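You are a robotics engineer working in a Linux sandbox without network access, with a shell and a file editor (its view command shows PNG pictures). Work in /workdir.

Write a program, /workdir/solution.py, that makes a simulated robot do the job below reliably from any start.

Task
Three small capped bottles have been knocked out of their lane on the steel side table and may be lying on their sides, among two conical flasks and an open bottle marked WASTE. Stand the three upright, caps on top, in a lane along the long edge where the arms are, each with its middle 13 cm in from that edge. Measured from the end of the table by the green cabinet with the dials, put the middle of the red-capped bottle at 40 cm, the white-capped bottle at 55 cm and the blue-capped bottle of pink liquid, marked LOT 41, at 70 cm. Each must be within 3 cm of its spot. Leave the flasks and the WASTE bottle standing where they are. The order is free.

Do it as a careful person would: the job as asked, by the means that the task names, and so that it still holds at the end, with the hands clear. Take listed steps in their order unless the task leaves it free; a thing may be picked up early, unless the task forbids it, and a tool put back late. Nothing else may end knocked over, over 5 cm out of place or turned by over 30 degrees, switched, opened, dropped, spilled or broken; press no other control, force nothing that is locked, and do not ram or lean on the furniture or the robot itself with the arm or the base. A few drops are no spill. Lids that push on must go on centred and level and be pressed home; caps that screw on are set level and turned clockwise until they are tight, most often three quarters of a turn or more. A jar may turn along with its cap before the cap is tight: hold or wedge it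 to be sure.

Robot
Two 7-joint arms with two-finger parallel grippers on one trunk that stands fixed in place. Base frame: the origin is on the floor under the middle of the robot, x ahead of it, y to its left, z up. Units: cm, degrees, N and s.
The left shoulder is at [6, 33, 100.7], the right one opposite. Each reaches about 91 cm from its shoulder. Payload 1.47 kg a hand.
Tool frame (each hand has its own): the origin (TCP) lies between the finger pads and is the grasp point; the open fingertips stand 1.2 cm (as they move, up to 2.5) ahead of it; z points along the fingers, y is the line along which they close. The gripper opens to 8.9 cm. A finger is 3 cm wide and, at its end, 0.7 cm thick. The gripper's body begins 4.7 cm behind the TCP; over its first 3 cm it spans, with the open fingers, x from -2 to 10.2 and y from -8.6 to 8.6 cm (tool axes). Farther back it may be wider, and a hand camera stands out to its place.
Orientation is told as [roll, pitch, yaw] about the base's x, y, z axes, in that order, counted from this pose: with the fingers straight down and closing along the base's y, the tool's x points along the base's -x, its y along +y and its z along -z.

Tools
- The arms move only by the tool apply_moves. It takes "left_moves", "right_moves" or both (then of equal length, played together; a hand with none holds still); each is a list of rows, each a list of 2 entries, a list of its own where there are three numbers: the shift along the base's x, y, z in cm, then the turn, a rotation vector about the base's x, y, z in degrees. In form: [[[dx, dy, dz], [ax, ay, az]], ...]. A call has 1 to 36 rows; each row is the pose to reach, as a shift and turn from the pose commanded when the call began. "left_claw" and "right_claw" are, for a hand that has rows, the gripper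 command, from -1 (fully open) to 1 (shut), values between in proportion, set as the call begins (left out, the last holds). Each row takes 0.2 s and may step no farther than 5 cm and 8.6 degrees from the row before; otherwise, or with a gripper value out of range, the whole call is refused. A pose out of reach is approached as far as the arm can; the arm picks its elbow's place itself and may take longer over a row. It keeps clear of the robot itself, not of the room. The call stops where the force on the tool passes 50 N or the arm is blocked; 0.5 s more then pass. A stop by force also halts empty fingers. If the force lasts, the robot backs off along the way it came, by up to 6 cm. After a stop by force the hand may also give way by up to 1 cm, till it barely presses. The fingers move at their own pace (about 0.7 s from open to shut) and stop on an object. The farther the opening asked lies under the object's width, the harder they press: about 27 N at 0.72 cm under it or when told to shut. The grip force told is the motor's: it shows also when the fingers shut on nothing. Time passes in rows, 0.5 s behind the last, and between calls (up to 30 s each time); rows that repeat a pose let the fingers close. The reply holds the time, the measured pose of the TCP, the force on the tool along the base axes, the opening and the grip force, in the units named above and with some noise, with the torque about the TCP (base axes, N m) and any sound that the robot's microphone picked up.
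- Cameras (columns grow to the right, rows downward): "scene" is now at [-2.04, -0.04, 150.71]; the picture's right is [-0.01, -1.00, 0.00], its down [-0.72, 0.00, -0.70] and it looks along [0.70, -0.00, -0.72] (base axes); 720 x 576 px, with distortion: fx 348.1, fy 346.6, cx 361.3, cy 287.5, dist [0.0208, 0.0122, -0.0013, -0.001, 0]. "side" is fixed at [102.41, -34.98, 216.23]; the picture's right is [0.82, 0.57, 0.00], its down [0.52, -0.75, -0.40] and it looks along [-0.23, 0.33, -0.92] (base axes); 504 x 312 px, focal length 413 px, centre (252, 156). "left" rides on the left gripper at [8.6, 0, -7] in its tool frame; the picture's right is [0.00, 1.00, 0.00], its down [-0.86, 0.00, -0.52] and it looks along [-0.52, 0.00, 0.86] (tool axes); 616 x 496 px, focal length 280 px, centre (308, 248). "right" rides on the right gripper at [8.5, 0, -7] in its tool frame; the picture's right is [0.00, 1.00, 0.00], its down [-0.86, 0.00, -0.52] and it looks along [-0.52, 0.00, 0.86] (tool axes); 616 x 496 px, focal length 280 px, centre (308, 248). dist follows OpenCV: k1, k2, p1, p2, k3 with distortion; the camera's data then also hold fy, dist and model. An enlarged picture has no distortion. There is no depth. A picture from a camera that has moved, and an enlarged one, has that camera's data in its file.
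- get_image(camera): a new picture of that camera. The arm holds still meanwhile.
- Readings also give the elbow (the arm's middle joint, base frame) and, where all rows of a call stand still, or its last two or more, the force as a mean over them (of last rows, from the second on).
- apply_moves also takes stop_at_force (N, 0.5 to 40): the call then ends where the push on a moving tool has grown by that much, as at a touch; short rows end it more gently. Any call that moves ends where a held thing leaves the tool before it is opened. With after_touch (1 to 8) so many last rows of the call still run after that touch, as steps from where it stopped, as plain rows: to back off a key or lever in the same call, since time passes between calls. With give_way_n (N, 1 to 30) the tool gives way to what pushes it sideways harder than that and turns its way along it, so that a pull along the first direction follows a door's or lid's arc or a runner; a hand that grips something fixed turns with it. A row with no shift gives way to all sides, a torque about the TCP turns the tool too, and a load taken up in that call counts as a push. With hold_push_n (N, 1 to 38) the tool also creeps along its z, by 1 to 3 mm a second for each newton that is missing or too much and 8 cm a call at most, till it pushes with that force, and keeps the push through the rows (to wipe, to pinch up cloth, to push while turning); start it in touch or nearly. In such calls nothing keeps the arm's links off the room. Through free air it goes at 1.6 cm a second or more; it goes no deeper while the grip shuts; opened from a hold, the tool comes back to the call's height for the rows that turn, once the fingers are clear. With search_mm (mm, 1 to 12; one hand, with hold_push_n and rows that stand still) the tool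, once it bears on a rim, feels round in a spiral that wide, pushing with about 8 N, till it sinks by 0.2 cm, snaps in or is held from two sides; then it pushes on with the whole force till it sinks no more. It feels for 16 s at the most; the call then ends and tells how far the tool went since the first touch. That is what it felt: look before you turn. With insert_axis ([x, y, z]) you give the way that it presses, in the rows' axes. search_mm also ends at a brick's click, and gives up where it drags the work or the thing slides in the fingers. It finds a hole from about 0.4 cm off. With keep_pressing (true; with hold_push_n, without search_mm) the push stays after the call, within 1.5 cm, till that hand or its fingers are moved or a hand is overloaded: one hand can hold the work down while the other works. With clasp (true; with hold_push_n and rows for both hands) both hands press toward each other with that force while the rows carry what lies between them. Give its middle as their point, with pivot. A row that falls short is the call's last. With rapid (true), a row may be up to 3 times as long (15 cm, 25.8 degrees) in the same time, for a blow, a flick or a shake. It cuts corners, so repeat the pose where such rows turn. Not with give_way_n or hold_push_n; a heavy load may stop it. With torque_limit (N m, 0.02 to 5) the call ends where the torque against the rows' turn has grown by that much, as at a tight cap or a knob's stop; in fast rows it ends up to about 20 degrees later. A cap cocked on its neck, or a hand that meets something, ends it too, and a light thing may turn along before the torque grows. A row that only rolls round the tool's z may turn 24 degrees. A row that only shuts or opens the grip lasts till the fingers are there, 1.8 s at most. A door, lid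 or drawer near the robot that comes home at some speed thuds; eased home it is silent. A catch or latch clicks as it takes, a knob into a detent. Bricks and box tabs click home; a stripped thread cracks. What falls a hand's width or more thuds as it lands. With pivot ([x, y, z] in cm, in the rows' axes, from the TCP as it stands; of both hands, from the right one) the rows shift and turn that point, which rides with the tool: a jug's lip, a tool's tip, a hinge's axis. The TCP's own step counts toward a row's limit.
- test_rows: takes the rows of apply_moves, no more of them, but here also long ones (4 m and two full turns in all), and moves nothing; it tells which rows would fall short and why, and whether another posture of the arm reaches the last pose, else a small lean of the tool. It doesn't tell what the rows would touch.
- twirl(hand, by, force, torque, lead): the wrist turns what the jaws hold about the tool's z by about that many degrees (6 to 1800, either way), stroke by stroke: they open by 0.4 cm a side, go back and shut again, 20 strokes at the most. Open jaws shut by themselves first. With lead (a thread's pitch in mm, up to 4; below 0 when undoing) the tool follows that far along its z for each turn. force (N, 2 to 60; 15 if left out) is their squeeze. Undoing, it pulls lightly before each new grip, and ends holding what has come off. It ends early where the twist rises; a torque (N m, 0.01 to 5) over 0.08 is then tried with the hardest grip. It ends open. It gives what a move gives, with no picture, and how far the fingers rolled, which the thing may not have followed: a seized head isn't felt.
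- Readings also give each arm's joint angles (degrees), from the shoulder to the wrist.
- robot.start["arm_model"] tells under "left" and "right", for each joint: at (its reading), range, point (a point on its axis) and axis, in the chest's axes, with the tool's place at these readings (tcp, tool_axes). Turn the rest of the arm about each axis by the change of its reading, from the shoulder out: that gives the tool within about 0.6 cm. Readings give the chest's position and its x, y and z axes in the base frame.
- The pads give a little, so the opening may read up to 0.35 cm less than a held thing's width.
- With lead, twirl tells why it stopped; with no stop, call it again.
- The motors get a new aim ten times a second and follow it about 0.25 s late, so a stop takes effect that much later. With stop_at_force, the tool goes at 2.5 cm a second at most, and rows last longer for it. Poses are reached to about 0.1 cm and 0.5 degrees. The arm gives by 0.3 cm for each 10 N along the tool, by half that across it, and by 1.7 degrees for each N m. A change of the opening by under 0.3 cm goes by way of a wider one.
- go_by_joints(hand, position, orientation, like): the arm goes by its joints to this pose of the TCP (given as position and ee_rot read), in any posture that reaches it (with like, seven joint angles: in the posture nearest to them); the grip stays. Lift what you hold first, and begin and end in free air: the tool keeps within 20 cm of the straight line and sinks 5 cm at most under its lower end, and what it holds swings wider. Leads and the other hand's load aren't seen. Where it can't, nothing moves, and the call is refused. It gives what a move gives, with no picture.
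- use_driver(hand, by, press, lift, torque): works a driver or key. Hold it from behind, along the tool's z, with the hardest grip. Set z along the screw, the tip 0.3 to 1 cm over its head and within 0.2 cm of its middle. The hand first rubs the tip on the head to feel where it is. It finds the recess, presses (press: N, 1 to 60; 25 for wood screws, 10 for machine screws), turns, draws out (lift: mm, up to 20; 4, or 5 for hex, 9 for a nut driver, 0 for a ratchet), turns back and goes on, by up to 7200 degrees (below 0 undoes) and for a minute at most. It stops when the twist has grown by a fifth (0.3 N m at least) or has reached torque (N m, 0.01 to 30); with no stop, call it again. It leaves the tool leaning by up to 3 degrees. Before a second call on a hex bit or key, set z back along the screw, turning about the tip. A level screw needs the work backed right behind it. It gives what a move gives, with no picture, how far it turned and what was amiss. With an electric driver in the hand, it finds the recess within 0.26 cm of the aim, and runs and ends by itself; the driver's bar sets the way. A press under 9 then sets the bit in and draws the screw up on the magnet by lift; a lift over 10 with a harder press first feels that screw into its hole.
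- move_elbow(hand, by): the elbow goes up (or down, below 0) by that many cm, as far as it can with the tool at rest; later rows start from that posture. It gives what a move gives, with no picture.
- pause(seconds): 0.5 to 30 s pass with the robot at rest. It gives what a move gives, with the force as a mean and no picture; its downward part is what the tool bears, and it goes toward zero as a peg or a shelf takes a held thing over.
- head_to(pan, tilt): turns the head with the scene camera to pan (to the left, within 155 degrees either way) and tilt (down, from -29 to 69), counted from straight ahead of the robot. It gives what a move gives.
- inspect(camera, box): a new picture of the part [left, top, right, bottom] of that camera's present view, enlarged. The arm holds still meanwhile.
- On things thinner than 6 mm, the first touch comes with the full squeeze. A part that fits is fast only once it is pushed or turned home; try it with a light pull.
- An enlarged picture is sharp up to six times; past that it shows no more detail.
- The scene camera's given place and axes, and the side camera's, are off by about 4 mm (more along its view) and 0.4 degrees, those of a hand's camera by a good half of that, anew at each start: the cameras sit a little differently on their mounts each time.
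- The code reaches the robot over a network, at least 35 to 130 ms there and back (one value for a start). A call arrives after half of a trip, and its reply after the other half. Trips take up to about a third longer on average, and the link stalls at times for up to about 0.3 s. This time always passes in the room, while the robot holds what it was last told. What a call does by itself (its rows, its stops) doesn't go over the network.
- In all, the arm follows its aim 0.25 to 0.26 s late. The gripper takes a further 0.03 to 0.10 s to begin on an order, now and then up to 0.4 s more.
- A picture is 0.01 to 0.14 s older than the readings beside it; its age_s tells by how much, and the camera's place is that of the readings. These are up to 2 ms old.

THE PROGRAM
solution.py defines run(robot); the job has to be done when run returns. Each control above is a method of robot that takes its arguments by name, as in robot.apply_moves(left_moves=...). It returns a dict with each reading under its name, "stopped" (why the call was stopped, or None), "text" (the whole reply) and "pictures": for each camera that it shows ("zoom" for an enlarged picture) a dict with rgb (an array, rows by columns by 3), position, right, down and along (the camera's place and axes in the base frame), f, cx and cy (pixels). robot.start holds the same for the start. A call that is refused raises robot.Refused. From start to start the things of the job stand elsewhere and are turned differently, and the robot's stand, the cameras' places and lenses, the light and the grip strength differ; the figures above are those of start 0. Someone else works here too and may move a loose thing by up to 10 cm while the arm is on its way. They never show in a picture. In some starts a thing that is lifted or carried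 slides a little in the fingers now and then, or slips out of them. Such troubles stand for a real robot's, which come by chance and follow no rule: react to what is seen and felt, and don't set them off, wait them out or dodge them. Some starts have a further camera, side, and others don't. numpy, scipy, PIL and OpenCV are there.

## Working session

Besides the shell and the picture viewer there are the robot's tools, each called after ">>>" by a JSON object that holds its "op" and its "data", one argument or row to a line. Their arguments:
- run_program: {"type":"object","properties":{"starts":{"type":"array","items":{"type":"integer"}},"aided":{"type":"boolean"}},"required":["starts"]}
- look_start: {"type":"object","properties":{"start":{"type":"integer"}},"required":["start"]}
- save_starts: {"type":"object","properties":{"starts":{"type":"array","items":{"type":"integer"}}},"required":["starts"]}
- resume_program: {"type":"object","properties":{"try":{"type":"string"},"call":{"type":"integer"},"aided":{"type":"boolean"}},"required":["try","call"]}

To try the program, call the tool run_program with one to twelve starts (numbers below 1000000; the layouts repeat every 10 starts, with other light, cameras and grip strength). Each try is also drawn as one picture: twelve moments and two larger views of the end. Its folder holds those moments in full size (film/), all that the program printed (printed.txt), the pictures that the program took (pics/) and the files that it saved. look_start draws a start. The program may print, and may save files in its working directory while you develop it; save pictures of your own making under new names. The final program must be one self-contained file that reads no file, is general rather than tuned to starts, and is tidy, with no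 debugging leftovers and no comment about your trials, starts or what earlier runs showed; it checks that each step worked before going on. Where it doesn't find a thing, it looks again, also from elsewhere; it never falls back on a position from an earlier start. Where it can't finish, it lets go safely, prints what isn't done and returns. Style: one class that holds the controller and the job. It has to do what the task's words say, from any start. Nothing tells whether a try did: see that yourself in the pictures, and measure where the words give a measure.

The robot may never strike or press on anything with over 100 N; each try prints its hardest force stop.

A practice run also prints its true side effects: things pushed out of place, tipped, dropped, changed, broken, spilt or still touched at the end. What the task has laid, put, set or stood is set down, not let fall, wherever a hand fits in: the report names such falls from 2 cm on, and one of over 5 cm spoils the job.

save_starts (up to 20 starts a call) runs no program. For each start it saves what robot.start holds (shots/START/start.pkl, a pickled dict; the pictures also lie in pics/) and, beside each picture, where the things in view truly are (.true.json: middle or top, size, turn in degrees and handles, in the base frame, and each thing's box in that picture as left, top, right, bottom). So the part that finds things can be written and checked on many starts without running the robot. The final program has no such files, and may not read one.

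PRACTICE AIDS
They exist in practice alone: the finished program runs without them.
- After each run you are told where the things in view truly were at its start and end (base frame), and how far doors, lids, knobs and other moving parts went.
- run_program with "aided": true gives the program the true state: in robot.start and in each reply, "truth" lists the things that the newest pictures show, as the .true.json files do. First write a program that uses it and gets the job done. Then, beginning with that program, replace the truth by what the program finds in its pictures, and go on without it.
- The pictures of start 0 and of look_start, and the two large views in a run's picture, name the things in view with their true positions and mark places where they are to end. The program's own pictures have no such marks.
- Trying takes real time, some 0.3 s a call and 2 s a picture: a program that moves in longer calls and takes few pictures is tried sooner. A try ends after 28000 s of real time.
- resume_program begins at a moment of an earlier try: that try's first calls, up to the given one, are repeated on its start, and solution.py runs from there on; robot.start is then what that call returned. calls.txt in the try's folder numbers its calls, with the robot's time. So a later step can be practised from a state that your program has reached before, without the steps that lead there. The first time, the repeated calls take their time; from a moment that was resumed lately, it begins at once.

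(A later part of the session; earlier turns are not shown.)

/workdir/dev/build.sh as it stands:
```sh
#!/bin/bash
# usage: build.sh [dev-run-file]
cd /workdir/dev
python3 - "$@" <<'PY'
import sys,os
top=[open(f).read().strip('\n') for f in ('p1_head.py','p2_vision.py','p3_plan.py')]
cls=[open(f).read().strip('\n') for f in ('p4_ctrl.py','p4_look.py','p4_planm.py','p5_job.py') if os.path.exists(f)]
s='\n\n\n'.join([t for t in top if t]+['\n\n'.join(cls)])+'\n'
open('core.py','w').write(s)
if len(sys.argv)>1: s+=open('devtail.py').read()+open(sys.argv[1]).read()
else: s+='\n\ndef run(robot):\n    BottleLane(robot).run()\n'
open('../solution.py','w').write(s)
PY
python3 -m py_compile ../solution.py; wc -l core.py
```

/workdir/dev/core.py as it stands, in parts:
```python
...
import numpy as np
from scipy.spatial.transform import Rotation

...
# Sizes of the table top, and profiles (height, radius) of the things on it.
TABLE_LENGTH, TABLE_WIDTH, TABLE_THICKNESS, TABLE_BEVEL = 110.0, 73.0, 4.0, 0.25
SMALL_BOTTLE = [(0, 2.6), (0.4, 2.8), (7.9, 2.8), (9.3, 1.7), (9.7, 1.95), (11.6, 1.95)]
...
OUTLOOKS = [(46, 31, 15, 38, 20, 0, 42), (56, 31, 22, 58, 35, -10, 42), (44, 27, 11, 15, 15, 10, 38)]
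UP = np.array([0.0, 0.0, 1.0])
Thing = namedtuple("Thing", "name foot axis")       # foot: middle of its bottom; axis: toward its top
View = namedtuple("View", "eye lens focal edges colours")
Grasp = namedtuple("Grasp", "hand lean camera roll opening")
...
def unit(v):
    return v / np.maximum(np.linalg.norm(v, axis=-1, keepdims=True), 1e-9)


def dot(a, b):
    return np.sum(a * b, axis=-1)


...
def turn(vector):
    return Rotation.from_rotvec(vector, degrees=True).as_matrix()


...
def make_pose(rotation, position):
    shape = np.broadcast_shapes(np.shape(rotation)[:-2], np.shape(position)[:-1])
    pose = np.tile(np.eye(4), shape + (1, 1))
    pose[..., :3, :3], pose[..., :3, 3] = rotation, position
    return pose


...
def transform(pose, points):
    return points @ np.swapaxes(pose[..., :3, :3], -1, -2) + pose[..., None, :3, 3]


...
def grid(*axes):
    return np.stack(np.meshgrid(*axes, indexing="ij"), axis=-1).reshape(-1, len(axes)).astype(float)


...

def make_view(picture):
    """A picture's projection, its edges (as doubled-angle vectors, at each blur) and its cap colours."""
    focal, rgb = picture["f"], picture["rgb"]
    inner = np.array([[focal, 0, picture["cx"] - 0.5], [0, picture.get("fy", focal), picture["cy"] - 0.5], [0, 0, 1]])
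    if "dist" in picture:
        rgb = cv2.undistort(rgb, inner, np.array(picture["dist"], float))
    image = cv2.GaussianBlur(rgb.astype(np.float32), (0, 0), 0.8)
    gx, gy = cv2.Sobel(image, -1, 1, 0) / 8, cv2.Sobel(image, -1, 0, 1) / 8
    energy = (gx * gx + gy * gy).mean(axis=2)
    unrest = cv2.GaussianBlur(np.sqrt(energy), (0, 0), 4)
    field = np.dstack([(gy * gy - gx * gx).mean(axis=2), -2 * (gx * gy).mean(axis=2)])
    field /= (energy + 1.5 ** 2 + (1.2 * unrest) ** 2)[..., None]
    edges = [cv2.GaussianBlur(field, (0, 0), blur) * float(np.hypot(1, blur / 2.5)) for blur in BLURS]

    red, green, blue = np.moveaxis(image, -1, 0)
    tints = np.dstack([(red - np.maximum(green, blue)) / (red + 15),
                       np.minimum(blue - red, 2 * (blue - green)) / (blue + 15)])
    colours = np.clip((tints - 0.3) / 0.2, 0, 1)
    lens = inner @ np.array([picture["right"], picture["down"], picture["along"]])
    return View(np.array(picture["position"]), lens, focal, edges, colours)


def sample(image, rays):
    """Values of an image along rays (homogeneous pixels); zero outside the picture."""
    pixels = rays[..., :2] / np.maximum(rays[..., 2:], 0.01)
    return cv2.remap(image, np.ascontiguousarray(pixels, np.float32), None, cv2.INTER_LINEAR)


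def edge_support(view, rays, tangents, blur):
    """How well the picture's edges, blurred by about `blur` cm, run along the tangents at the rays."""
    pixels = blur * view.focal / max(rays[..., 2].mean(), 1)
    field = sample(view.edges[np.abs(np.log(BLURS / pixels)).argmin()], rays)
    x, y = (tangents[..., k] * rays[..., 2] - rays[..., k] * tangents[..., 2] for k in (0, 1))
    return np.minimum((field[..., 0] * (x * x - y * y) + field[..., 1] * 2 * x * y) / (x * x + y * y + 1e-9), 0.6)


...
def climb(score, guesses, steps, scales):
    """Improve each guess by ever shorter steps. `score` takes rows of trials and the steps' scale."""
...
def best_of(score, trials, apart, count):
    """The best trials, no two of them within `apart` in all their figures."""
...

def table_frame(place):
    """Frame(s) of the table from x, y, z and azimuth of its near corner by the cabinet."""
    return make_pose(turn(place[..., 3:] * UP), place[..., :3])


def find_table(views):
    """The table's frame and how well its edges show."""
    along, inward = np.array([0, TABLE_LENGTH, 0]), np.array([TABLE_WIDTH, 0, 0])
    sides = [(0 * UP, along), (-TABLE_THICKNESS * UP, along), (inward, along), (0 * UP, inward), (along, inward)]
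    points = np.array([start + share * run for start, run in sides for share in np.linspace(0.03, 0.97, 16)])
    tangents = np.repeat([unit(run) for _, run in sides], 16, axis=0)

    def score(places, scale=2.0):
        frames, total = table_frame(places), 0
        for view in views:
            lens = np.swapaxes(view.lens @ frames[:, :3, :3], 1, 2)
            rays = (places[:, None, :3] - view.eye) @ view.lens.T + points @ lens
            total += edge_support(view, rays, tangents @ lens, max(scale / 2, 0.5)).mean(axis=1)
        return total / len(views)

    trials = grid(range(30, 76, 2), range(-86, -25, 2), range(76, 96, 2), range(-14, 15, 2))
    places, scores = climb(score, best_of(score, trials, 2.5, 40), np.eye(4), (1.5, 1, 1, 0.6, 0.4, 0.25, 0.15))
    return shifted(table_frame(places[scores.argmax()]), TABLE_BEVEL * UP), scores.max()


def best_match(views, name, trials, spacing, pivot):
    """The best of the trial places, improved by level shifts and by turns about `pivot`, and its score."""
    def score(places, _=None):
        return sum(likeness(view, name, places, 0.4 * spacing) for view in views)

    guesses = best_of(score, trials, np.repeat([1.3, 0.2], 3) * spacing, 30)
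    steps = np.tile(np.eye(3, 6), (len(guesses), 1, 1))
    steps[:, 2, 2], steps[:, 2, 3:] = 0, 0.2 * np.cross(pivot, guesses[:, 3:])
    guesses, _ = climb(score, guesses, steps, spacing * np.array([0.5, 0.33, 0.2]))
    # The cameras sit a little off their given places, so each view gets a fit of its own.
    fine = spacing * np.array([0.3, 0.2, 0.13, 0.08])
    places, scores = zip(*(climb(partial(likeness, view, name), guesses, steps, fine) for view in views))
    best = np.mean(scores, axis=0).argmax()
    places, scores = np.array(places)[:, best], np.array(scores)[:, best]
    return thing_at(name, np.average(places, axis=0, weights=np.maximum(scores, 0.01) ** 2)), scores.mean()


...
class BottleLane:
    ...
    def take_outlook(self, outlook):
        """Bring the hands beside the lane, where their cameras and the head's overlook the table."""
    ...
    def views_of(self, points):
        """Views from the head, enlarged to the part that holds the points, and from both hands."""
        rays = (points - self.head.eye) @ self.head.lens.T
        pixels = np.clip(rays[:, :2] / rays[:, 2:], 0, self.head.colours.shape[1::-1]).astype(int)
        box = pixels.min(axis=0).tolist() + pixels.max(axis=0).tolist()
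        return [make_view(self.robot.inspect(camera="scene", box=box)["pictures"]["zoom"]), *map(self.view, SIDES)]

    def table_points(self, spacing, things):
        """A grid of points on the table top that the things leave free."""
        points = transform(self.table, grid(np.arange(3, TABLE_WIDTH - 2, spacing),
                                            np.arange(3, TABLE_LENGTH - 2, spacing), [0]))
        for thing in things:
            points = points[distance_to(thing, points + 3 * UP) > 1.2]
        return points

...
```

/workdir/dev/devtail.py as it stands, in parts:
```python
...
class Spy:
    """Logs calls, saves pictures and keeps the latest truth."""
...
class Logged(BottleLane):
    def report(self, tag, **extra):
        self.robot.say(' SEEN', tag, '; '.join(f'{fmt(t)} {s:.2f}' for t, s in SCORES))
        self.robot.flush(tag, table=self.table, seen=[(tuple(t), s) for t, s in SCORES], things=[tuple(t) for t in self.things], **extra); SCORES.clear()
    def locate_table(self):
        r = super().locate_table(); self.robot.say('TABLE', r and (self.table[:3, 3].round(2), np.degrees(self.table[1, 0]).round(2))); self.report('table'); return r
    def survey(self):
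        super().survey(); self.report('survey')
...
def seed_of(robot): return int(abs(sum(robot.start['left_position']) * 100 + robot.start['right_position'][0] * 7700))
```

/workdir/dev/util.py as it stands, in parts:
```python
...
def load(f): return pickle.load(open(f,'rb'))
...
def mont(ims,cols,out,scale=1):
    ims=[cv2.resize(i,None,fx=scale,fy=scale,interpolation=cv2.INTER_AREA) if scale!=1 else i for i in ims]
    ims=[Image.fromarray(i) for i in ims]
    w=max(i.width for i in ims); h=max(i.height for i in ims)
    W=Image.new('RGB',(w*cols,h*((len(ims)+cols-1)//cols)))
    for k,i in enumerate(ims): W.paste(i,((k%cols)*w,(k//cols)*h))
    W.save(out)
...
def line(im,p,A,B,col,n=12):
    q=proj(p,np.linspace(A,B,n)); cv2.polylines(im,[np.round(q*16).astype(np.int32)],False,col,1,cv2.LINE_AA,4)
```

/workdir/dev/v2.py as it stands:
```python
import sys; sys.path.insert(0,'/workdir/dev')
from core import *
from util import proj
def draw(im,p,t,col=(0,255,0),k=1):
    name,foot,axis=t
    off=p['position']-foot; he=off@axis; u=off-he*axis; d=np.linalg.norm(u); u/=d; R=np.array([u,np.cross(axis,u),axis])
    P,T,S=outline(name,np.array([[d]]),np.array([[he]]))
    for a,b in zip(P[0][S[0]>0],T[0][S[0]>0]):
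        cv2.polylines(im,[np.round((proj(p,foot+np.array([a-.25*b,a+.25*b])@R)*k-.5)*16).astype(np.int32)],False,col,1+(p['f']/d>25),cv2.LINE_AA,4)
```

View /workdir/runs/010_start100/film.png

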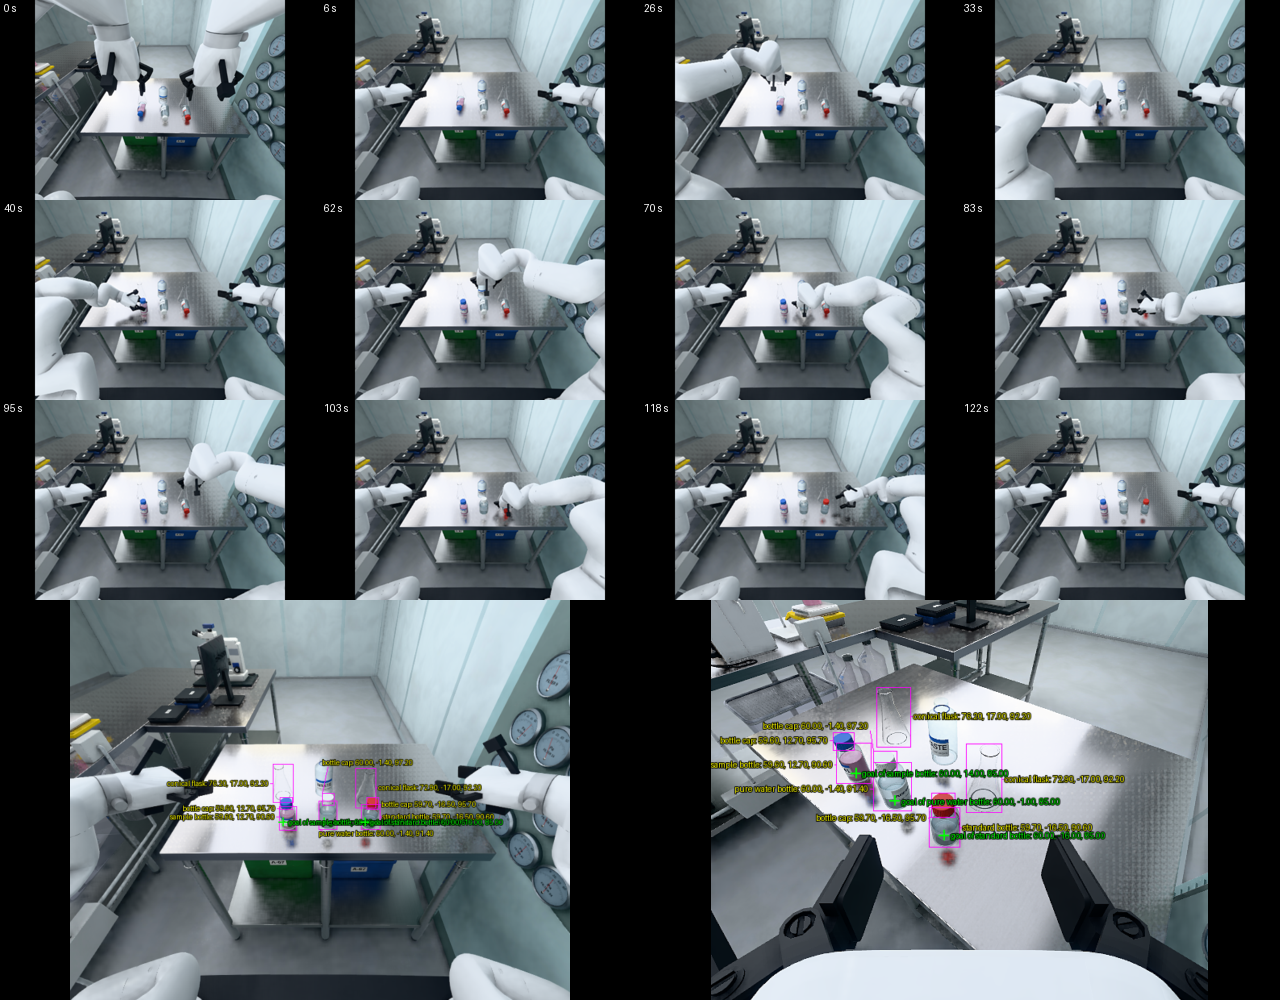

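```bash
cd /workdir/dev && cat > show.py <<'E'
import sys; sys.path.insert(0,'/workdir/dev')
from util import load,glob,pose,mont,line
from v2 import *
ims=[]; scale=float(sys.argv[1])
for f in sys.argv[2:]:
    g=load(f)
    for p in g['pics'][-3:]:
        im=p['rgb'].copy()
        for t,s in g['seen']: draw(im,p,t)
        if 'expected' in g: draw(im,p,g['expected'],(255,255,0))
        if g['tag']=='table':
            C=transform(g['table'],np.array([[0,0,0],[0,110,0],[73,110,0],[73,0,0],[0,0,0.]]))
            for a,b in zip(C,C[1:]): line(im,p,a,b,(0,255,0))
        ims.append(im)
mont(ims,3,'/tmp/a.png',scale)
E
python3 show.py .75 ../runs/010_start100/g00{0_table,3_held,6_held,9_held}.pkl
```

```text
(no output)
```

View /tmp/a.png

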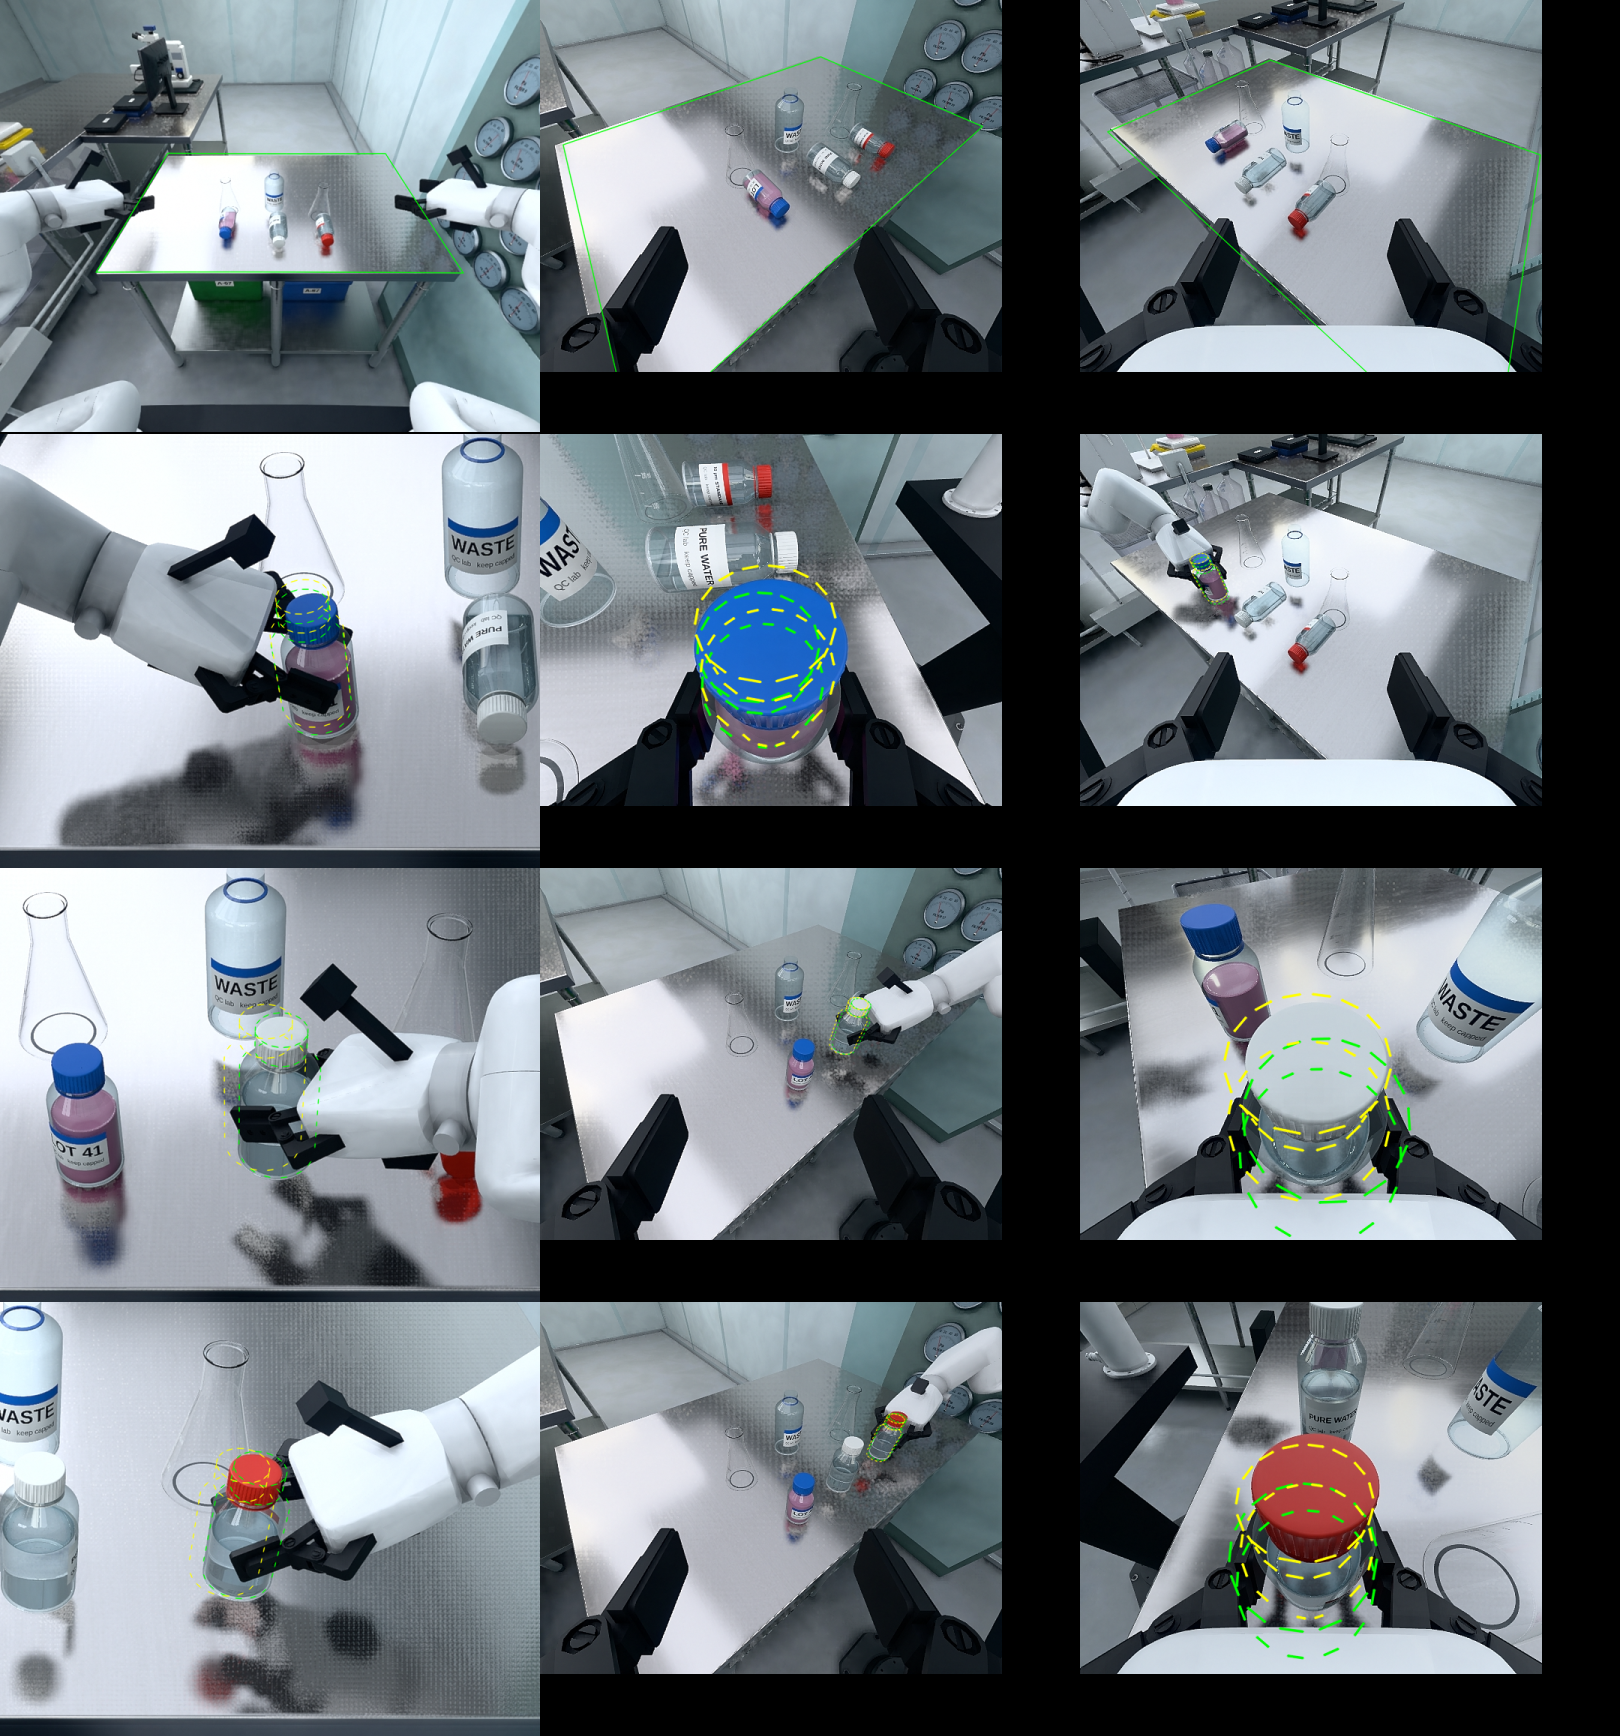

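```bash
cd /workdir/dev && cat > run_look.py <<'E'

def run(robot):
    j = Logged(Spy(robot)); j.locate_table(); j.survey()
    if seed_of(robot) % 3 == 0:
        for o in OUTLOOKS[1:]:
            j.take_outlook(o); j.views_of(j.table_points(4, [])); j.report('other')
        j.take_outlook(OUTLOOKS[0])
E
./build.sh run_look.py
```

```text
824 core.py
```

>>> {"op": "run_program", "data": {
  "starts": [24,12,7,6045,8047,4043,21,26,28,29,30,35],
  "aided": true
}}

```text
start 24: the program ran to its end; ended at 9 s after 9 calls; force stops 0; side effects: none; picture: runs/011_start24/film.png
truly, at the start (base frame, cm): pure water bottle middle [70.3, -13.8, 88.1], turned 91.0 degrees; side table top top [85.0, 0.0, 85.0], turned 180.0 degrees; sample bottle middle [73.8, 2.1, 87.7], turned 88.0 degrees; standard bottle middle [70.5, -31.8, 87.8], turned 90.0 degrees
truly, at the end (base frame, cm): pure water bottle middle [70.3, -13.8, 88.1], turned 91.0 degrees; side table top top [85.0, 0.0, 85.0], turned 180.0 degrees; sample bottle middle [73.8, 2.1, 87.7], turned 88.0 degrees; standard bottle middle [70.5, -31.8, 87.8], turned 90.0 degrees; bottle cap middle [65.5, -31.8, 87.8], turned 90.0 degrees; bottle cap middle [64.5, -13.8, 88.1], turned 91.0 degrees; conical flask middle [80.3, -31.2, 92.2], turned 180.0 degrees

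start 12: the program ran to its end; ended at 11 s after 9 calls; force stops 0; side effects: none; picture: runs/011_start12/film.png
truly, at the start (base frame, cm): pure water bottle middle [63.5, -1.5, 88.1], turned 91.0 degrees; side table top top [85.0, 0.0, 85.0], turned 180.0 degrees; sample bottle middle [67.0, 16.5, 87.8], turned 90.0 degrees; standard bottle middle [63.7, -17.6, 87.8], turned 90.0 degrees; bottle cap middle [58.7, -17.6, 87.8], turned 90.0 degrees; bottle cap middle [57.7, -1.5, 88.1], turned 91.0 degrees
truly, at the end (base frame, cm): pure water bottle middle [63.5, -1.5, 88.1], turned 91.0 degrees; side table top top [85.0, 0.0, 85.0], turned 180.0 degrees; sample bottle middle [67.0, 16.5, 87.8], turned 90.0 degrees; standard bottle middle [63.7, -17.6, 87.8], turned 90.0 degrees; bottle cap middle [58.7, -17.6, 87.8], turned 90.0 degrees; bottle cap middle [62.0, 16.5, 87.8], turned 90.0 degrees; conical flask middle [73.5, -17.0, 92.2], turned 180.0 degrees; bottle cap middle [57.7, -1.5, 88.1], turned 91.0 degrees; conical flask middle [76.8, 17.0, 92.2], turned 180.0 degrees

start 7: the program ran to its end; ended at 10 s after 9 calls; force stops 0; side effects: none; picture: runs/011_start7/film.png
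truly, at the start (base frame, cm): pure water bottle middle [75.3, -8.7, 88.1], turned 91.0 degrees; side table top top [90.0, 5.0, 85.0], turned -180.0 degrees; sample bottle middle [78.8, 7.6, 87.8], turned 90.0 degrees; standard bottle middle [75.5, -26.7, 87.8], turned 90.0 degrees
truly, at the end (base frame, cm): pure water bottle middle [75.3, -8.7, 88.1], turned 91.0 degrees; side table top top [90.0, 5.0, 85.0], turned -180.0 degrees; sample bottle middle [78.8, 7.6, 87.8], turned 90.0 degrees; standard bottle middle [75.5, -26.7, 87.8], turned 90.0 degrees; bottle cap middle [70.5, -26.7, 87.8], turned 90.0 degrees; bottle cap middle [69.5, -8.8, 88.1], turned 91.0 degrees

start 6045: the program ran to its end; ended at 40 s after 27 calls; force stops 0; side effects: none; picture: runs/011_start6045/film.png
truly, at the start (base frame, cm): pure water bottle middle [75.3, -14.0, 88.1], turned 91.0 degrees; side table top top [90.0, 5.0, 85.0], turned -180.0 degrees; sample bottle middle [78.8, 3.8, 87.7], turned 88.0 degrees; standard bottle middle [75.5, -30.2, 87.8], turned 90.0 degrees
truly, at the end (base frame, cm): pure water bottle middle [75.3, -14.0, 88.1], turned 91.0 degrees; side table top top [90.0, 5.0, 85.0], turned -180.0 degrees; sample bottle middle [78.8, 3.8, 87.7], turned 88.0 degrees; standard bottle middle [75.5, -30.2, 87.8], turned 90.0 degrees; bottle cap middle [70.5, -30.2, 87.8], turned 90.0 degrees; bottle cap middle [69.5, -14.0, 88.1], turned 91.0 degrees

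start 8047: the program ran to its end; ended at 39 s after 27 calls; force stops 0; side effects: none; picture: runs/011_start8047/film.png
truly, at the start (base frame, cm): pure water bottle middle [75.3, -8.8, 88.1], turned 91.0 degrees; side table top top [90.0, 5.0, 85.0], turned 180.0 degrees; sample bottle middle [78.8, 7.5, 87.8], turned 90.0 degrees; standard bottle middle [75.5, -26.7, 87.8], turned 90.0 degrees
truly, at the end (base frame, cm): pure water bottle middle [75.3, -8.8, 88.1], turned 91.0 degrees; side table top top [90.0, 5.0, 85.0], turned 180.0 degrees; sample bottle middle [78.8, 7.5, 87.8], turned 90.0 degrees; standard bottle middle [75.5, -26.7, 87.8], turned 90.0 degrees; bottle cap middle [70.5, -26.7, 87.8], turned 90.0 degrees; bottle cap middle [69.5, -8.8, 88.1], turned 91.0 degrees

start 4043: the program ran to its end; ended at 11 s after 9 calls; force stops 0; side effects: none; picture: runs/011_start4043/film.png
truly, at the start (base frame, cm): pure water bottle middle [66.9, -1.2, 88.1], turned 91.0 degrees; side table top top [85.0, 0.0, 85.0], turned 180.0 degrees; sample bottle middle [70.3, 16.6, 87.8], turned 90.0 degrees; standard bottle middle [67.1, -17.6, 87.8], turned 90.0 degrees
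truly, at the end (base frame, cm): pure water bottle middle [66.9, -1.2, 88.1], turned 91.0 degrees; side table top top [85.0, 0.0, 85.0], turned 180.0 degrees; sample bottle middle [70.3, 16.6, 87.8], turned 90.0 degrees; standard bottle middle [67.1, -17.6, 87.8], turned 90.0 degrees; bottle cap middle [62.1, -17.6, 87.8], turned 90.0 degrees; bottle cap middle [65.3, 16.6, 87.8], turned 90.0 degrees; conical flask middle [76.9, -17.0, 92.2], turned 180.0 degrees; bottle cap middle [61.1, -1.3, 88.1], turned 91.0 degrees

start 21: the program ran to its end; ended at 40 s after 27 calls; force stops 0; side effects: none; picture: runs/011_start21/film.png
truly, at the start (base frame, cm): pure water bottle middle [70.3, 11.6, 88.1], turned 91.0 degrees; side table top top [85.0, 5.0, 85.0], turned -180.0 degrees; sample bottle middle [73.8, 28.6, 87.8], turned 90.0 degrees; standard bottle middle [70.5, -4.8, 87.8], turned 90.0 degrees
truly, at the end (base frame, cm): pure water bottle middle [70.3, 11.6, 88.1], turned 91.0 degrees; side table top top [85.0, 5.0, 85.0], turned -180.0 degrees; sample bottle middle [73.8, 28.6, 87.8], turned 90.0 degrees; standard bottle middle [70.5, -4.8, 87.8], turned 90.0 degrees; bottle cap middle [68.7, 28.6, 87.8], turned 90.0 degrees; bottle cap middle [64.5, 11.5, 88.1], turned 91.0 degrees; bottle cap middle [65.5, -4.8, 87.8], turned 90.0 degrees

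start 26: the program ran to its end; ended at 9 s after 9 calls; force stops 0; side effects: none; picture: runs/011_start26/film.png
truly, at the start (base frame, cm): pure water bottle middle [70.3, -12.2, 88.1], turned 91.0 degrees; side table top top [85.0, -5.0, 85.0], turned -180.0 degrees; sample bottle middle [73.7, 4.6, 87.8], turned 90.0 degrees; standard bottle middle [70.5, -29.1, 87.8], turned 91.0 degrees
truly, at the end (base frame, cm): pure water bottle middle [70.3, -12.2, 88.1], turned 91.0 degrees; side table top top [85.0, -5.0, 85.0], turned -180.0 degrees; sample bottle middle [73.7, 4.6, 87.8], turned 90.0 degrees; standard bottle middle [70.5, -29.1, 87.8], turned 91.0 degrees; bottle cap middle [65.5, -29.1, 87.8], turned 91.0 degrees; bottle cap middle [64.5, -12.3, 88.1], turned 91.0 degrees; conical flask middle [80.3, -29.1, 92.2], turned 180.0 degrees; bottle cap middle [68.7, 4.6, 87.8], turned 90.0 degrees

start 28: the program ran to its end; ended at 41 s after 27 calls; force stops 0; side effects: none; picture: runs/011_start28/film.png
truly, at the start (base frame, cm): pure water bottle middle [70.3, -9.6, 88.1], turned 91.0 degrees; side table top top [85.0, 0.0, 85.0], turned -180.0 degrees; sample bottle middle [73.8, 6.9, 87.7], turned 88.0 degrees; standard bottle middle [70.5, -27.1, 87.8], turned 90.0 degrees
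truly, at the end (base frame, cm): pure water bottle middle [70.3, -9.6, 88.1], turned 91.0 degrees; side table top top [85.0, 0.0, 85.0], turned -180.0 degrees; sample bottle middle [73.8, 6.9, 87.7], turned 88.0 degrees; standard bottle middle [70.5, -27.1, 87.8], turned 90.0 degrees; bottle cap middle [65.5, -27.1, 87.8], turned 90.0 degrees; bottle cap middle [64.5, -9.7, 88.1], turned 91.0 degrees; conical flask middle [80.3, -26.5, 92.2], turned 180.0 degrees; bottle cap middle [68.8, 6.9, 87.7], turned 88.0 degrees

start 29: the program ran to its end; ended at 41 s after 27 calls; force stops 0; side effects: none; picture: runs/011_start29/film.png
truly, at the start (base frame, cm): pure water bottle middle [75.3, -5.3, 88.1], turned 91.0 degrees; side table top top [90.0, 0.0, 85.0], turned 180.0 degrees; sample bottle middle [78.8, 8.3, 87.8], turned 90.0 degrees; standard bottle middle [75.5, -21.3, 87.8], turned 90.0 degrees
truly, at the end (base frame, cm): pure water bottle middle [75.3, -5.3, 88.1], turned 91.0 degrees; side table top top [90.0, 0.0, 85.0], turned 180.0 degrees; sample bottle middle [78.8, 8.3, 87.8], turned 90.0 degrees; standard bottle middle [75.5, -21.3, 87.8], turned 90.0 degrees; bottle cap middle [70.5, -21.3, 87.8], turned 90.0 degrees; bottle cap middle [69.5, -5.3, 88.1], turned 91.0 degrees

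start 30: the program ran to its end; ended at 11 s after 9 calls; force stops 0; side effects: none; picture: runs/011_start30/film.png
truly, at the start (base frame, cm): pure water bottle middle [62.9, -1.6, 88.1], turned 91.0 degrees; side table top top [85.0, 0.0, 85.0], turned 180.0 degrees; sample bottle middle [66.4, 16.5, 87.8], turned 90.0 degrees; standard bottle middle [63.1, -17.6, 87.8], turned 90.0 degrees
truly, at the end (base frame, cm): pure water bottle middle [62.9, -1.6, 88.1], turned 91.0 degrees; side table top top [85.0, 0.0, 85.0], turned 180.0 degrees; sample bottle middle [66.4, 16.5, 87.8], turned 90.0 degrees; standard bottle middle [63.1, -17.6, 87.8], turned 90.0 degrees; bottle cap middle [58.1, -17.6, 87.8], turned 90.0 degrees; bottle cap middle [61.4, 16.5, 87.8], turned 90.0 degrees; conical flask middle [72.9, -17.0, 92.2], turned 180.0 degrees; bottle cap middle [57.1, -1.6, 88.1], turned 91.0 degrees; conical flask middle [76.2, 17.0, 92.2], turned 180.0 degrees

start 35: the program ran to its end; ended at 10 s after 9 calls; force stops 0; side effects: none; picture: runs/011_start35/film.png
truly, at the start (base frame, cm): pure water bottle middle [75.3, -14.0, 88.1], turned 91.0 degrees; side table top top [90.0, 5.0, 85.0], turned 180.0 degrees; sample bottle middle [78.8, 3.7, 87.7], turned 88.0 degrees; standard bottle middle [75.5, -30.2, 87.8], turned 90.0 degrees
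truly, at the end (base frame, cm): pure water bottle middle [75.3, -14.0, 88.1], turned 91.0 degrees; side table top top [90.0, 5.0, 85.0], turned 180.0 degrees; sample bottle middle [78.8, 3.7, 87.7], turned 88.0 degrees; standard bottle middle [75.5, -30.2, 87.8], turned 90.0 degrees; bottle cap middle [70.5, -30.2, 87.8], turned 90.0 degrees; bottle cap middle [69.5, -14.1, 88.1], turned 91.0 degrees
```

```bash
cd /workdir/dev && python3 - <<'E'
s=open('p2_vision.py').read()
a=s.index('def table_frame'); b=s.index('def best_match')
s=s[:a]+'''def table_frame(place):
    """Frame(s) of the table from x, y, z and azimuth of its near corner by the cabinet."""
    return make_pose(turn(place[..., 3:] * UP), place[..., :3])


def table_edges(view, frames):
    """Rays to points along the table's edges, and the edges' tangents there."""
    starts, ends = TABLE_EDGES[:, None, 0], TABLE_EDGES[:, None, 1]
    points = starts + (ends - starts) * np.linspace(0.03, 0.97, 20)[:, None]
    tangents = np.broadcast_to(unit(ends - starts), points.shape)
    lens = np.swapaxes(view.lens @ frames[..., :3, :3], -1, -2)
    corner = (frames[..., None, :3, 3] - view.eye) @ view.lens.T
    return corner + points.reshape(-1, 3) @ lens, tangents.reshape(-1, 3) @ lens


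def find_table(views):
    """The table's place and how well its edges show there."""
    def score(places, scale=2.0):
        frames, blur = table_frame(places), max(scale / 2, 0.7)
        return np.mean([edge_support(view, *table_edges(view, frames), blur) for view in views], axis=(0, 2))

    trials = grid(range(30, 76, 2), range(-86, -25, 2), range(76, 96, 2), range(-14, 15, 2))
    places, scores = climb(score, best_of(score, trials, 2.5, 40), np.eye(4), (1.5, 1, 1, 0.6, 0.4, 0.25))
    return places[scores.argmax()], scores.max()


def adjust_cameras(views, place):
    """The table's frame and the cameras' mount errors that together best explain the table's edges."""
    def unpack(figures):
        errors = figures[4:].reshape(-1, 6) * list(MOUNT_SPREADS.values())
        return table_frame(place + figures[:4]), dict(zip(MOUNT_SPREADS, errors))

    def edges(figures):
        table, errors = unpack(figures)
        return np.array([table_edges(remounted(view, errors), table) for view in views]).swapaxes(0, 1)

    def misfits(figures, normals, found, weights):
        return np.append(weights * dot(pixels_of(edges(figures)[0]) - found, normals), figures[4:])

    figures = np.zeros(4 + 6 * len(MOUNT_SPREADS))
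    for reach in (1.5, 1.0, 0.6):
        rays, tangents = edges(figures)
        normals = unit(np.cross(rays, tangents) * (1, 1, 0))
        offsets = np.linspace(-reach, reach, 41)
        found, weights = [], []
        for view, ray, tangent, normal in zip(views, rays, tangents, normals):
            support = edge_support(view, ray + offsets[:, None, None] * view.focal * normal, tangent, 0.1)
            best = gaussian_filter1d(support, 1.0, axis=1).argmax(axis=0)
            found.append(pixels_of(ray + offsets[best, None] * view.focal * normal))
            weights.append(0.6 * (support[best, np.arange(len(best))] > 0.3))
        figures = least_squares(misfits, figures, loss="cauchy", args=(normals[..., :2], found, np.array(weights))).x
    return unpack(figures)


'''+s[b:]
s=s.replace('def make_view(picture):','def make_view(camera, picture):')
s=s.replace('''    lens = inner @ np.array([picture["right"], picture["down"], picture["along"]])
    return View(np.array(picture["position"]), lens, focal, edges, colours)
''','''    axes = np.array([picture["right"], picture["down"], picture["along"]])
    return View(camera, np.array(picture["position"]), axes, inner @ axes, focal, edges, colours)


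def remounted(view, errors):
    """The view, corrected for its camera's mount error (a shift and a turn in the camera's axes)."""
    shift, vector = errors[view.camera].reshape(2, 3) @ view.axes
    return view._replace(eye=view.eye + shift, lens=view.lens @ turn(vector))


def pixels_of(rays):
    return rays[..., :2] / np.maximum(rays[..., 2:], 0.01)
''')
s=s.replace('''    pixels = rays[..., :2] / np.maximum(rays[..., 2:], 0.01)
    return cv2.remap(image, np.ascontiguousarray(pixels, np.float32)''','''    return cv2.remap(image, np.ascontiguousarray(pixels_of(rays), np.float32)''')
open('p2_vision.py','w').write(s)
s=open('p1_head.py').read()
s=s.replace('"eye lens focal edges colours"','"camera eye axes lens focal edges colours"')
s=s.replace("from scipy.spatial","from scipy.ndimage import gaussian_filter1d\nfrom scipy.optimize import least_squares\nfrom scipy.spatial")
s=s.replace("TABLE_LENGTH, TABLE_WIDTH, TABLE_THICKNESS, TABLE_BEVEL = 110.0, 73.0, 4.0, 0.25",'''TABLE_LENGTH, TABLE_WIDTH, TABLE_THICKNESS = 110.0, 73.0, 4.0
TABLE_EDGES = np.array([[(0, 0, 0), (0, 1, 0)], [(0, 0, -1), (0, 1, -1)], [(1, 0, 0), (1, 1, 0)],
                        [(0, 0, 0), (1, 0, 0)], [(0, 1, 0), (1, 1, 0)]]) * (TABLE_WIDTH, TABLE_LENGTH, TABLE_THICKNESS)''')
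s=s.replace("BLURS = ",'''# How far the cameras may sit off their given places (cm) and axes (degrees).
MOUNT_SPREADS = {"scene": [0.4] * 6, "left": [0.22] * 6, "right": [0.22] * 6}
BLURS = ''')
open('p1_head.py','w').write(s)
E
./build.sh run_look.py
cat > t_table3.py <<'E'
import sys,os,json,time,pickle; sys.path.insert(0,'/workdir/dev')
import core
from core import *
from util import load,glob
np.set_printoptions(suppress=True,linewidth=200,precision=2)
TOPS={0:(85,0),1:(85,5),2:(85,0),3:(85,0),4:(85,0),5:(90,5),6:(85,-5),7:(90,5),8:(85,0),9:(90,0)}
def corner(r): t=TOPS[int(r[-1])]; return np.array([t[0]-38,t[1]-56,85.])
def err(T,c): return np.r_[T[:3]@(13,55,0,1)-c-(13,55,0),np.degrees(T[1,0])]
def tviews(r):
    d=load(r+'/start.pkl'); g=load(r+'/g000_table.pkl')['pics']
    if len(g)==1: g=g+load(r+'/g001_survey.pkl')['pics'][3:]
    return [make_view(c,d['pictures'][c]) for c in('scene','left','right')]+[make_view(p['cam'],p) for p in g]
RUNS=[r for r in sorted(glob.glob('/workdir/runs/*')) if os.path.exists(r+'/g001_survey.pkl')]
if __name__=='__main__':
  E=[]
  for r in RUNS:
    v=tviews(r); c=corner(r); f=r+'/coarse.pkl'
    if not os.path.exists(f) or len(sys.argv)>1: pickle.dump(find_table(v),open(f,'wb'))
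    p,sc=load(f); t0=time.time(); T,e=adjust_cameras(v,p)
    print(r[14:].ljust(16),err(table_frame(p),c),round(sc,2),'->',err(T,c),np.round(e['scene'],1),np.abs(np.r_[e['left'],e['right']]).max().round(2),round(time.time()-t0,1)); E.append(np.r_[err(T,c),e['scene'],e['left'],e['right']])
  E=np.array(E); print(E.mean(0),E.std(0),sep='\n')
E
OMP_NUM_THREADS=1 python3 t_table3.py
```

```text
868 core.py
008_start11      [ 0.25  0.08 -0.25 -0.1 ] 0.31 -> [ 0.01 -0.12 -0.15  0.1 ] [0.1 0.1 0.9 0.1 0.1 0.3] 0.4 0.1
008_start13      [ 0.45 -0.29 -0.1   0.05] 0.29 -> [ 0.27 -0.19 -0.47  0.03] [-0.  -0.1  0.3  0.3 -0.3 -0.3] 0.52 0.1
008_start14      [ 0.1  -0.32 -0.1  -0.1 ] 0.29 -> [ 0.04 -0.25 -0.18 -0.06] [-0.1 -0.2 -0.2 -0.   0.1  0.2] 0.44 0.2
008_start16      [ 0.25  0.   -0.4   0.  ] 0.3 -> [ 0.14 -0.06 -0.37  0.09] [ 0.1  0.1 -0.2  0.  -0.2  0.3] 0.51 0.1
008_start17      [ 0.39 -0.02 -0.25 -0.3 ] 0.29 -> [-0.14  0.16  0.06  0.13] [ 0.1 -0.1 -0.5  0.2  0.3  0.4] 0.65 0.2
008_start19      [ 0.03 -0.04 -0.3  -0.4 ] 0.34 -> [ 0.23 -0.16 -0.54 -0.11] [-0.1 -0.1  0.6  0.2 -0.1  0.2] 0.79 0.1
010_start100     [-0.11 -1.32 -0.9  -0.3 ] 0.25 -> [ 0.51 -0.34 -0.85 -0.03] [-0.1 -0.   0.5 -0.5  0.5  0. ] 1.51 0.5
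010_start103     [0.01 0.23 0.   0.15] 0.3 -> [ 0.09 -0.14 -0.05  0.21] [-0.  -0.5  0.6  0.  -0.3  0.1] 0.43 0.1
011_start12      [ 0.14 -0.13  0.35 -0.15] 0.24 -> [ 0.05 -0.15 -0.3   0.07] [ 0.1  0.   0.2  0.8 -0.2 -0.1] 0.3 0.2
011_start21      [ 0.   -0.23  0.    0.1 ] 0.3 -> [-0.17 -0.07  0.08  0.17] [ 0.1 -0.2 -0.   0.2  0.  -0.3] 0.44 0.1
011_start24      [-0.01 -0.08 -0.5  -0.35] 0.27 -> [ 0.12 -0.21 -0.18 -0.03] [-0.2 -0.6  0.7 -0.1 -0.1 -0.1] 0.31 0.2
011_start26      [ 0.14  0.09 -0.75 -0.25] 0.26 -> [ 0.15 -0.14 -0.16  0.12] [-0.  -1.   0.2  0.  -0.3  0. ] 0.57 0.1
011_start28      [ 0.25 -0.15 -0.45  0.  ] 0.29 -> [ 0.29 -0.27 -0.74  0.02] [-0.1 -0.3  0.2  0.2 -0.  -0.3] 0.45 0.2
011_start29      [-0.01 -0.03 -0.25 -0.15] 0.32 -> [ 0.13 -0.23 -0.37  0.07] [ 0.1 -0.3  0.7  0.1 -0.3 -0.1] 0.52 0.2
011_start30      [-0.01  0.12 -0.35 -0.15] 0.33 -> [ 0.14 -0.02 -0.49  0.03] [ 0.3 -0.1  0.3  0.  -0.1  0. ] 0.49 0.3
011_start35      [ 0.25  0.12 -0.35  0.1 ] 0.32 -> [ 0.07 -0.01  0.09  0.17] [-0.1 -0.3  0.2  0.  -0.1  0.2] 0.49 0.1
011_start4043    [ 0.25 -0.35 -0.25  0.  ] 0.31 -> [ 0.01 -0.09 -0.25 -0.03] [-0.1 -0.2  0.1  0.3  0.2  0.3] 0.28 0.1
011_start6045    [-0.1   0.   -0.25  0.  ] 0.29 -> [-0.07  0.07 -0.01  0.08] [ 0.1 -0.9 -0.3 -0.2 -0.1  0.3] 0.3 0.1
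011_start7       [-0.    1.13 -0.35 -0.1 ] 0.29 -> [-0.13  0.05  0.07 -0.02] [ 0.  -0.5  0.7  0.  -0.6  0.2] 0.8 0.2
011_start8047    [-0.1 -0.1 -0.4  0. ] 0.27 -> [ 0.15 -0.19 -0.1   0.02] [ 0.1 -0.8  1.1 -0.1 -0.   0.4] 0.39 0.1
[ 0.09 -0.12 -0.25  0.05  0.   -0.29  0.31  0.07 -0.08  0.1   0.02  0.17  0.06 -0.1   0.08  0.09 -0.16  0.22  0.09 -0.08  0.    0.12]
[0.16 0.12 0.26 0.08 0.11 0.31 0.41 0.24 0.24 0.22 0.1  0.12 0.51 0.11 0.16 0.13 0.26 0.11 0.24 0.19 0.13 0.14]
```

```bash
cd /workdir/dev && cat > /tmp/t.py <<'E'
import sys; sys.path.insert(0,'/workdir/dev')
from t_table3 import *
A=[[] for _ in range(5)]
for r in RUNS:
    T=make_pose(np.eye(3),corner(r))
    for v in tviews(r):
        ray,tan=table_edges(v,T); n=unit(np.cross(ray,tan)*(1,1,0)); off=np.linspace(-1.4,1.4,57)
        s=edge_support(v,ray+off[:,None,None]*v.focal*n,tan,.1); s2=gaussian_filter1d(gaussian_filter1d(s,1,axis=1),1,axis=0); b=s2.argmax(0); ok=s[b,np.arange(100)]>.3
        px=pixels_of(ray); J=(n[:,:2]@v.lens[:2]-dot(n[:,:2],px)[:,None]*v.lens[2])/v.focal
        for i in np.where(ok)[0]: A[i//20].append(np.r_[J[i],off[b[i]]])
for k,a in enumerate(A):
    a=np.array(a); cols=[0,2] if k<3 else [1,2]
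    x=least_squares(lambda x:a[:,cols]@x-a[:,3],[0,0],loss='soft_l1',f_scale=.3).x
    x1=least_squares(lambda x:a[:,cols[:1]]@x-a[:,3],[0],loss='soft_l1',f_scale=.3).x
    print(k,len(a),'lateral,height',x,'lateral only',x1,'rms',np.std(a[:,cols]@x-a[:,3]).round(2))
E
OMP_NUM_THREADS=1 python3 /tmp/t.py; python3 - <<'E'
import json
print([x for x in json.load(open('/workdir/shots/0/pics/000_scene.true.json'))['things'] if 'top' in x])
E
```

```text
0 2173 lateral,height [ 0.09 -0.51] lateral only [-0.13] rms 0.44
1 2008 lateral,height [ 0.56 -0.16] lateral only [0.52] rms 0.65
2 1747 lateral,height [-2.05  0.92] lateral only [-0.27] rms 0.56
3 1176 lateral,height [-0.26 -0.35] lateral only [0.04] rms 0.69
4 1695 lateral,height [-0.27  0.11] lateral only [-0.17] rms 0.61
[{'name': 'side table top', 'top': [85.0, 0.0, 85.0], 'size': [64.0, 100.0], 'yaw': 180.0}]
```

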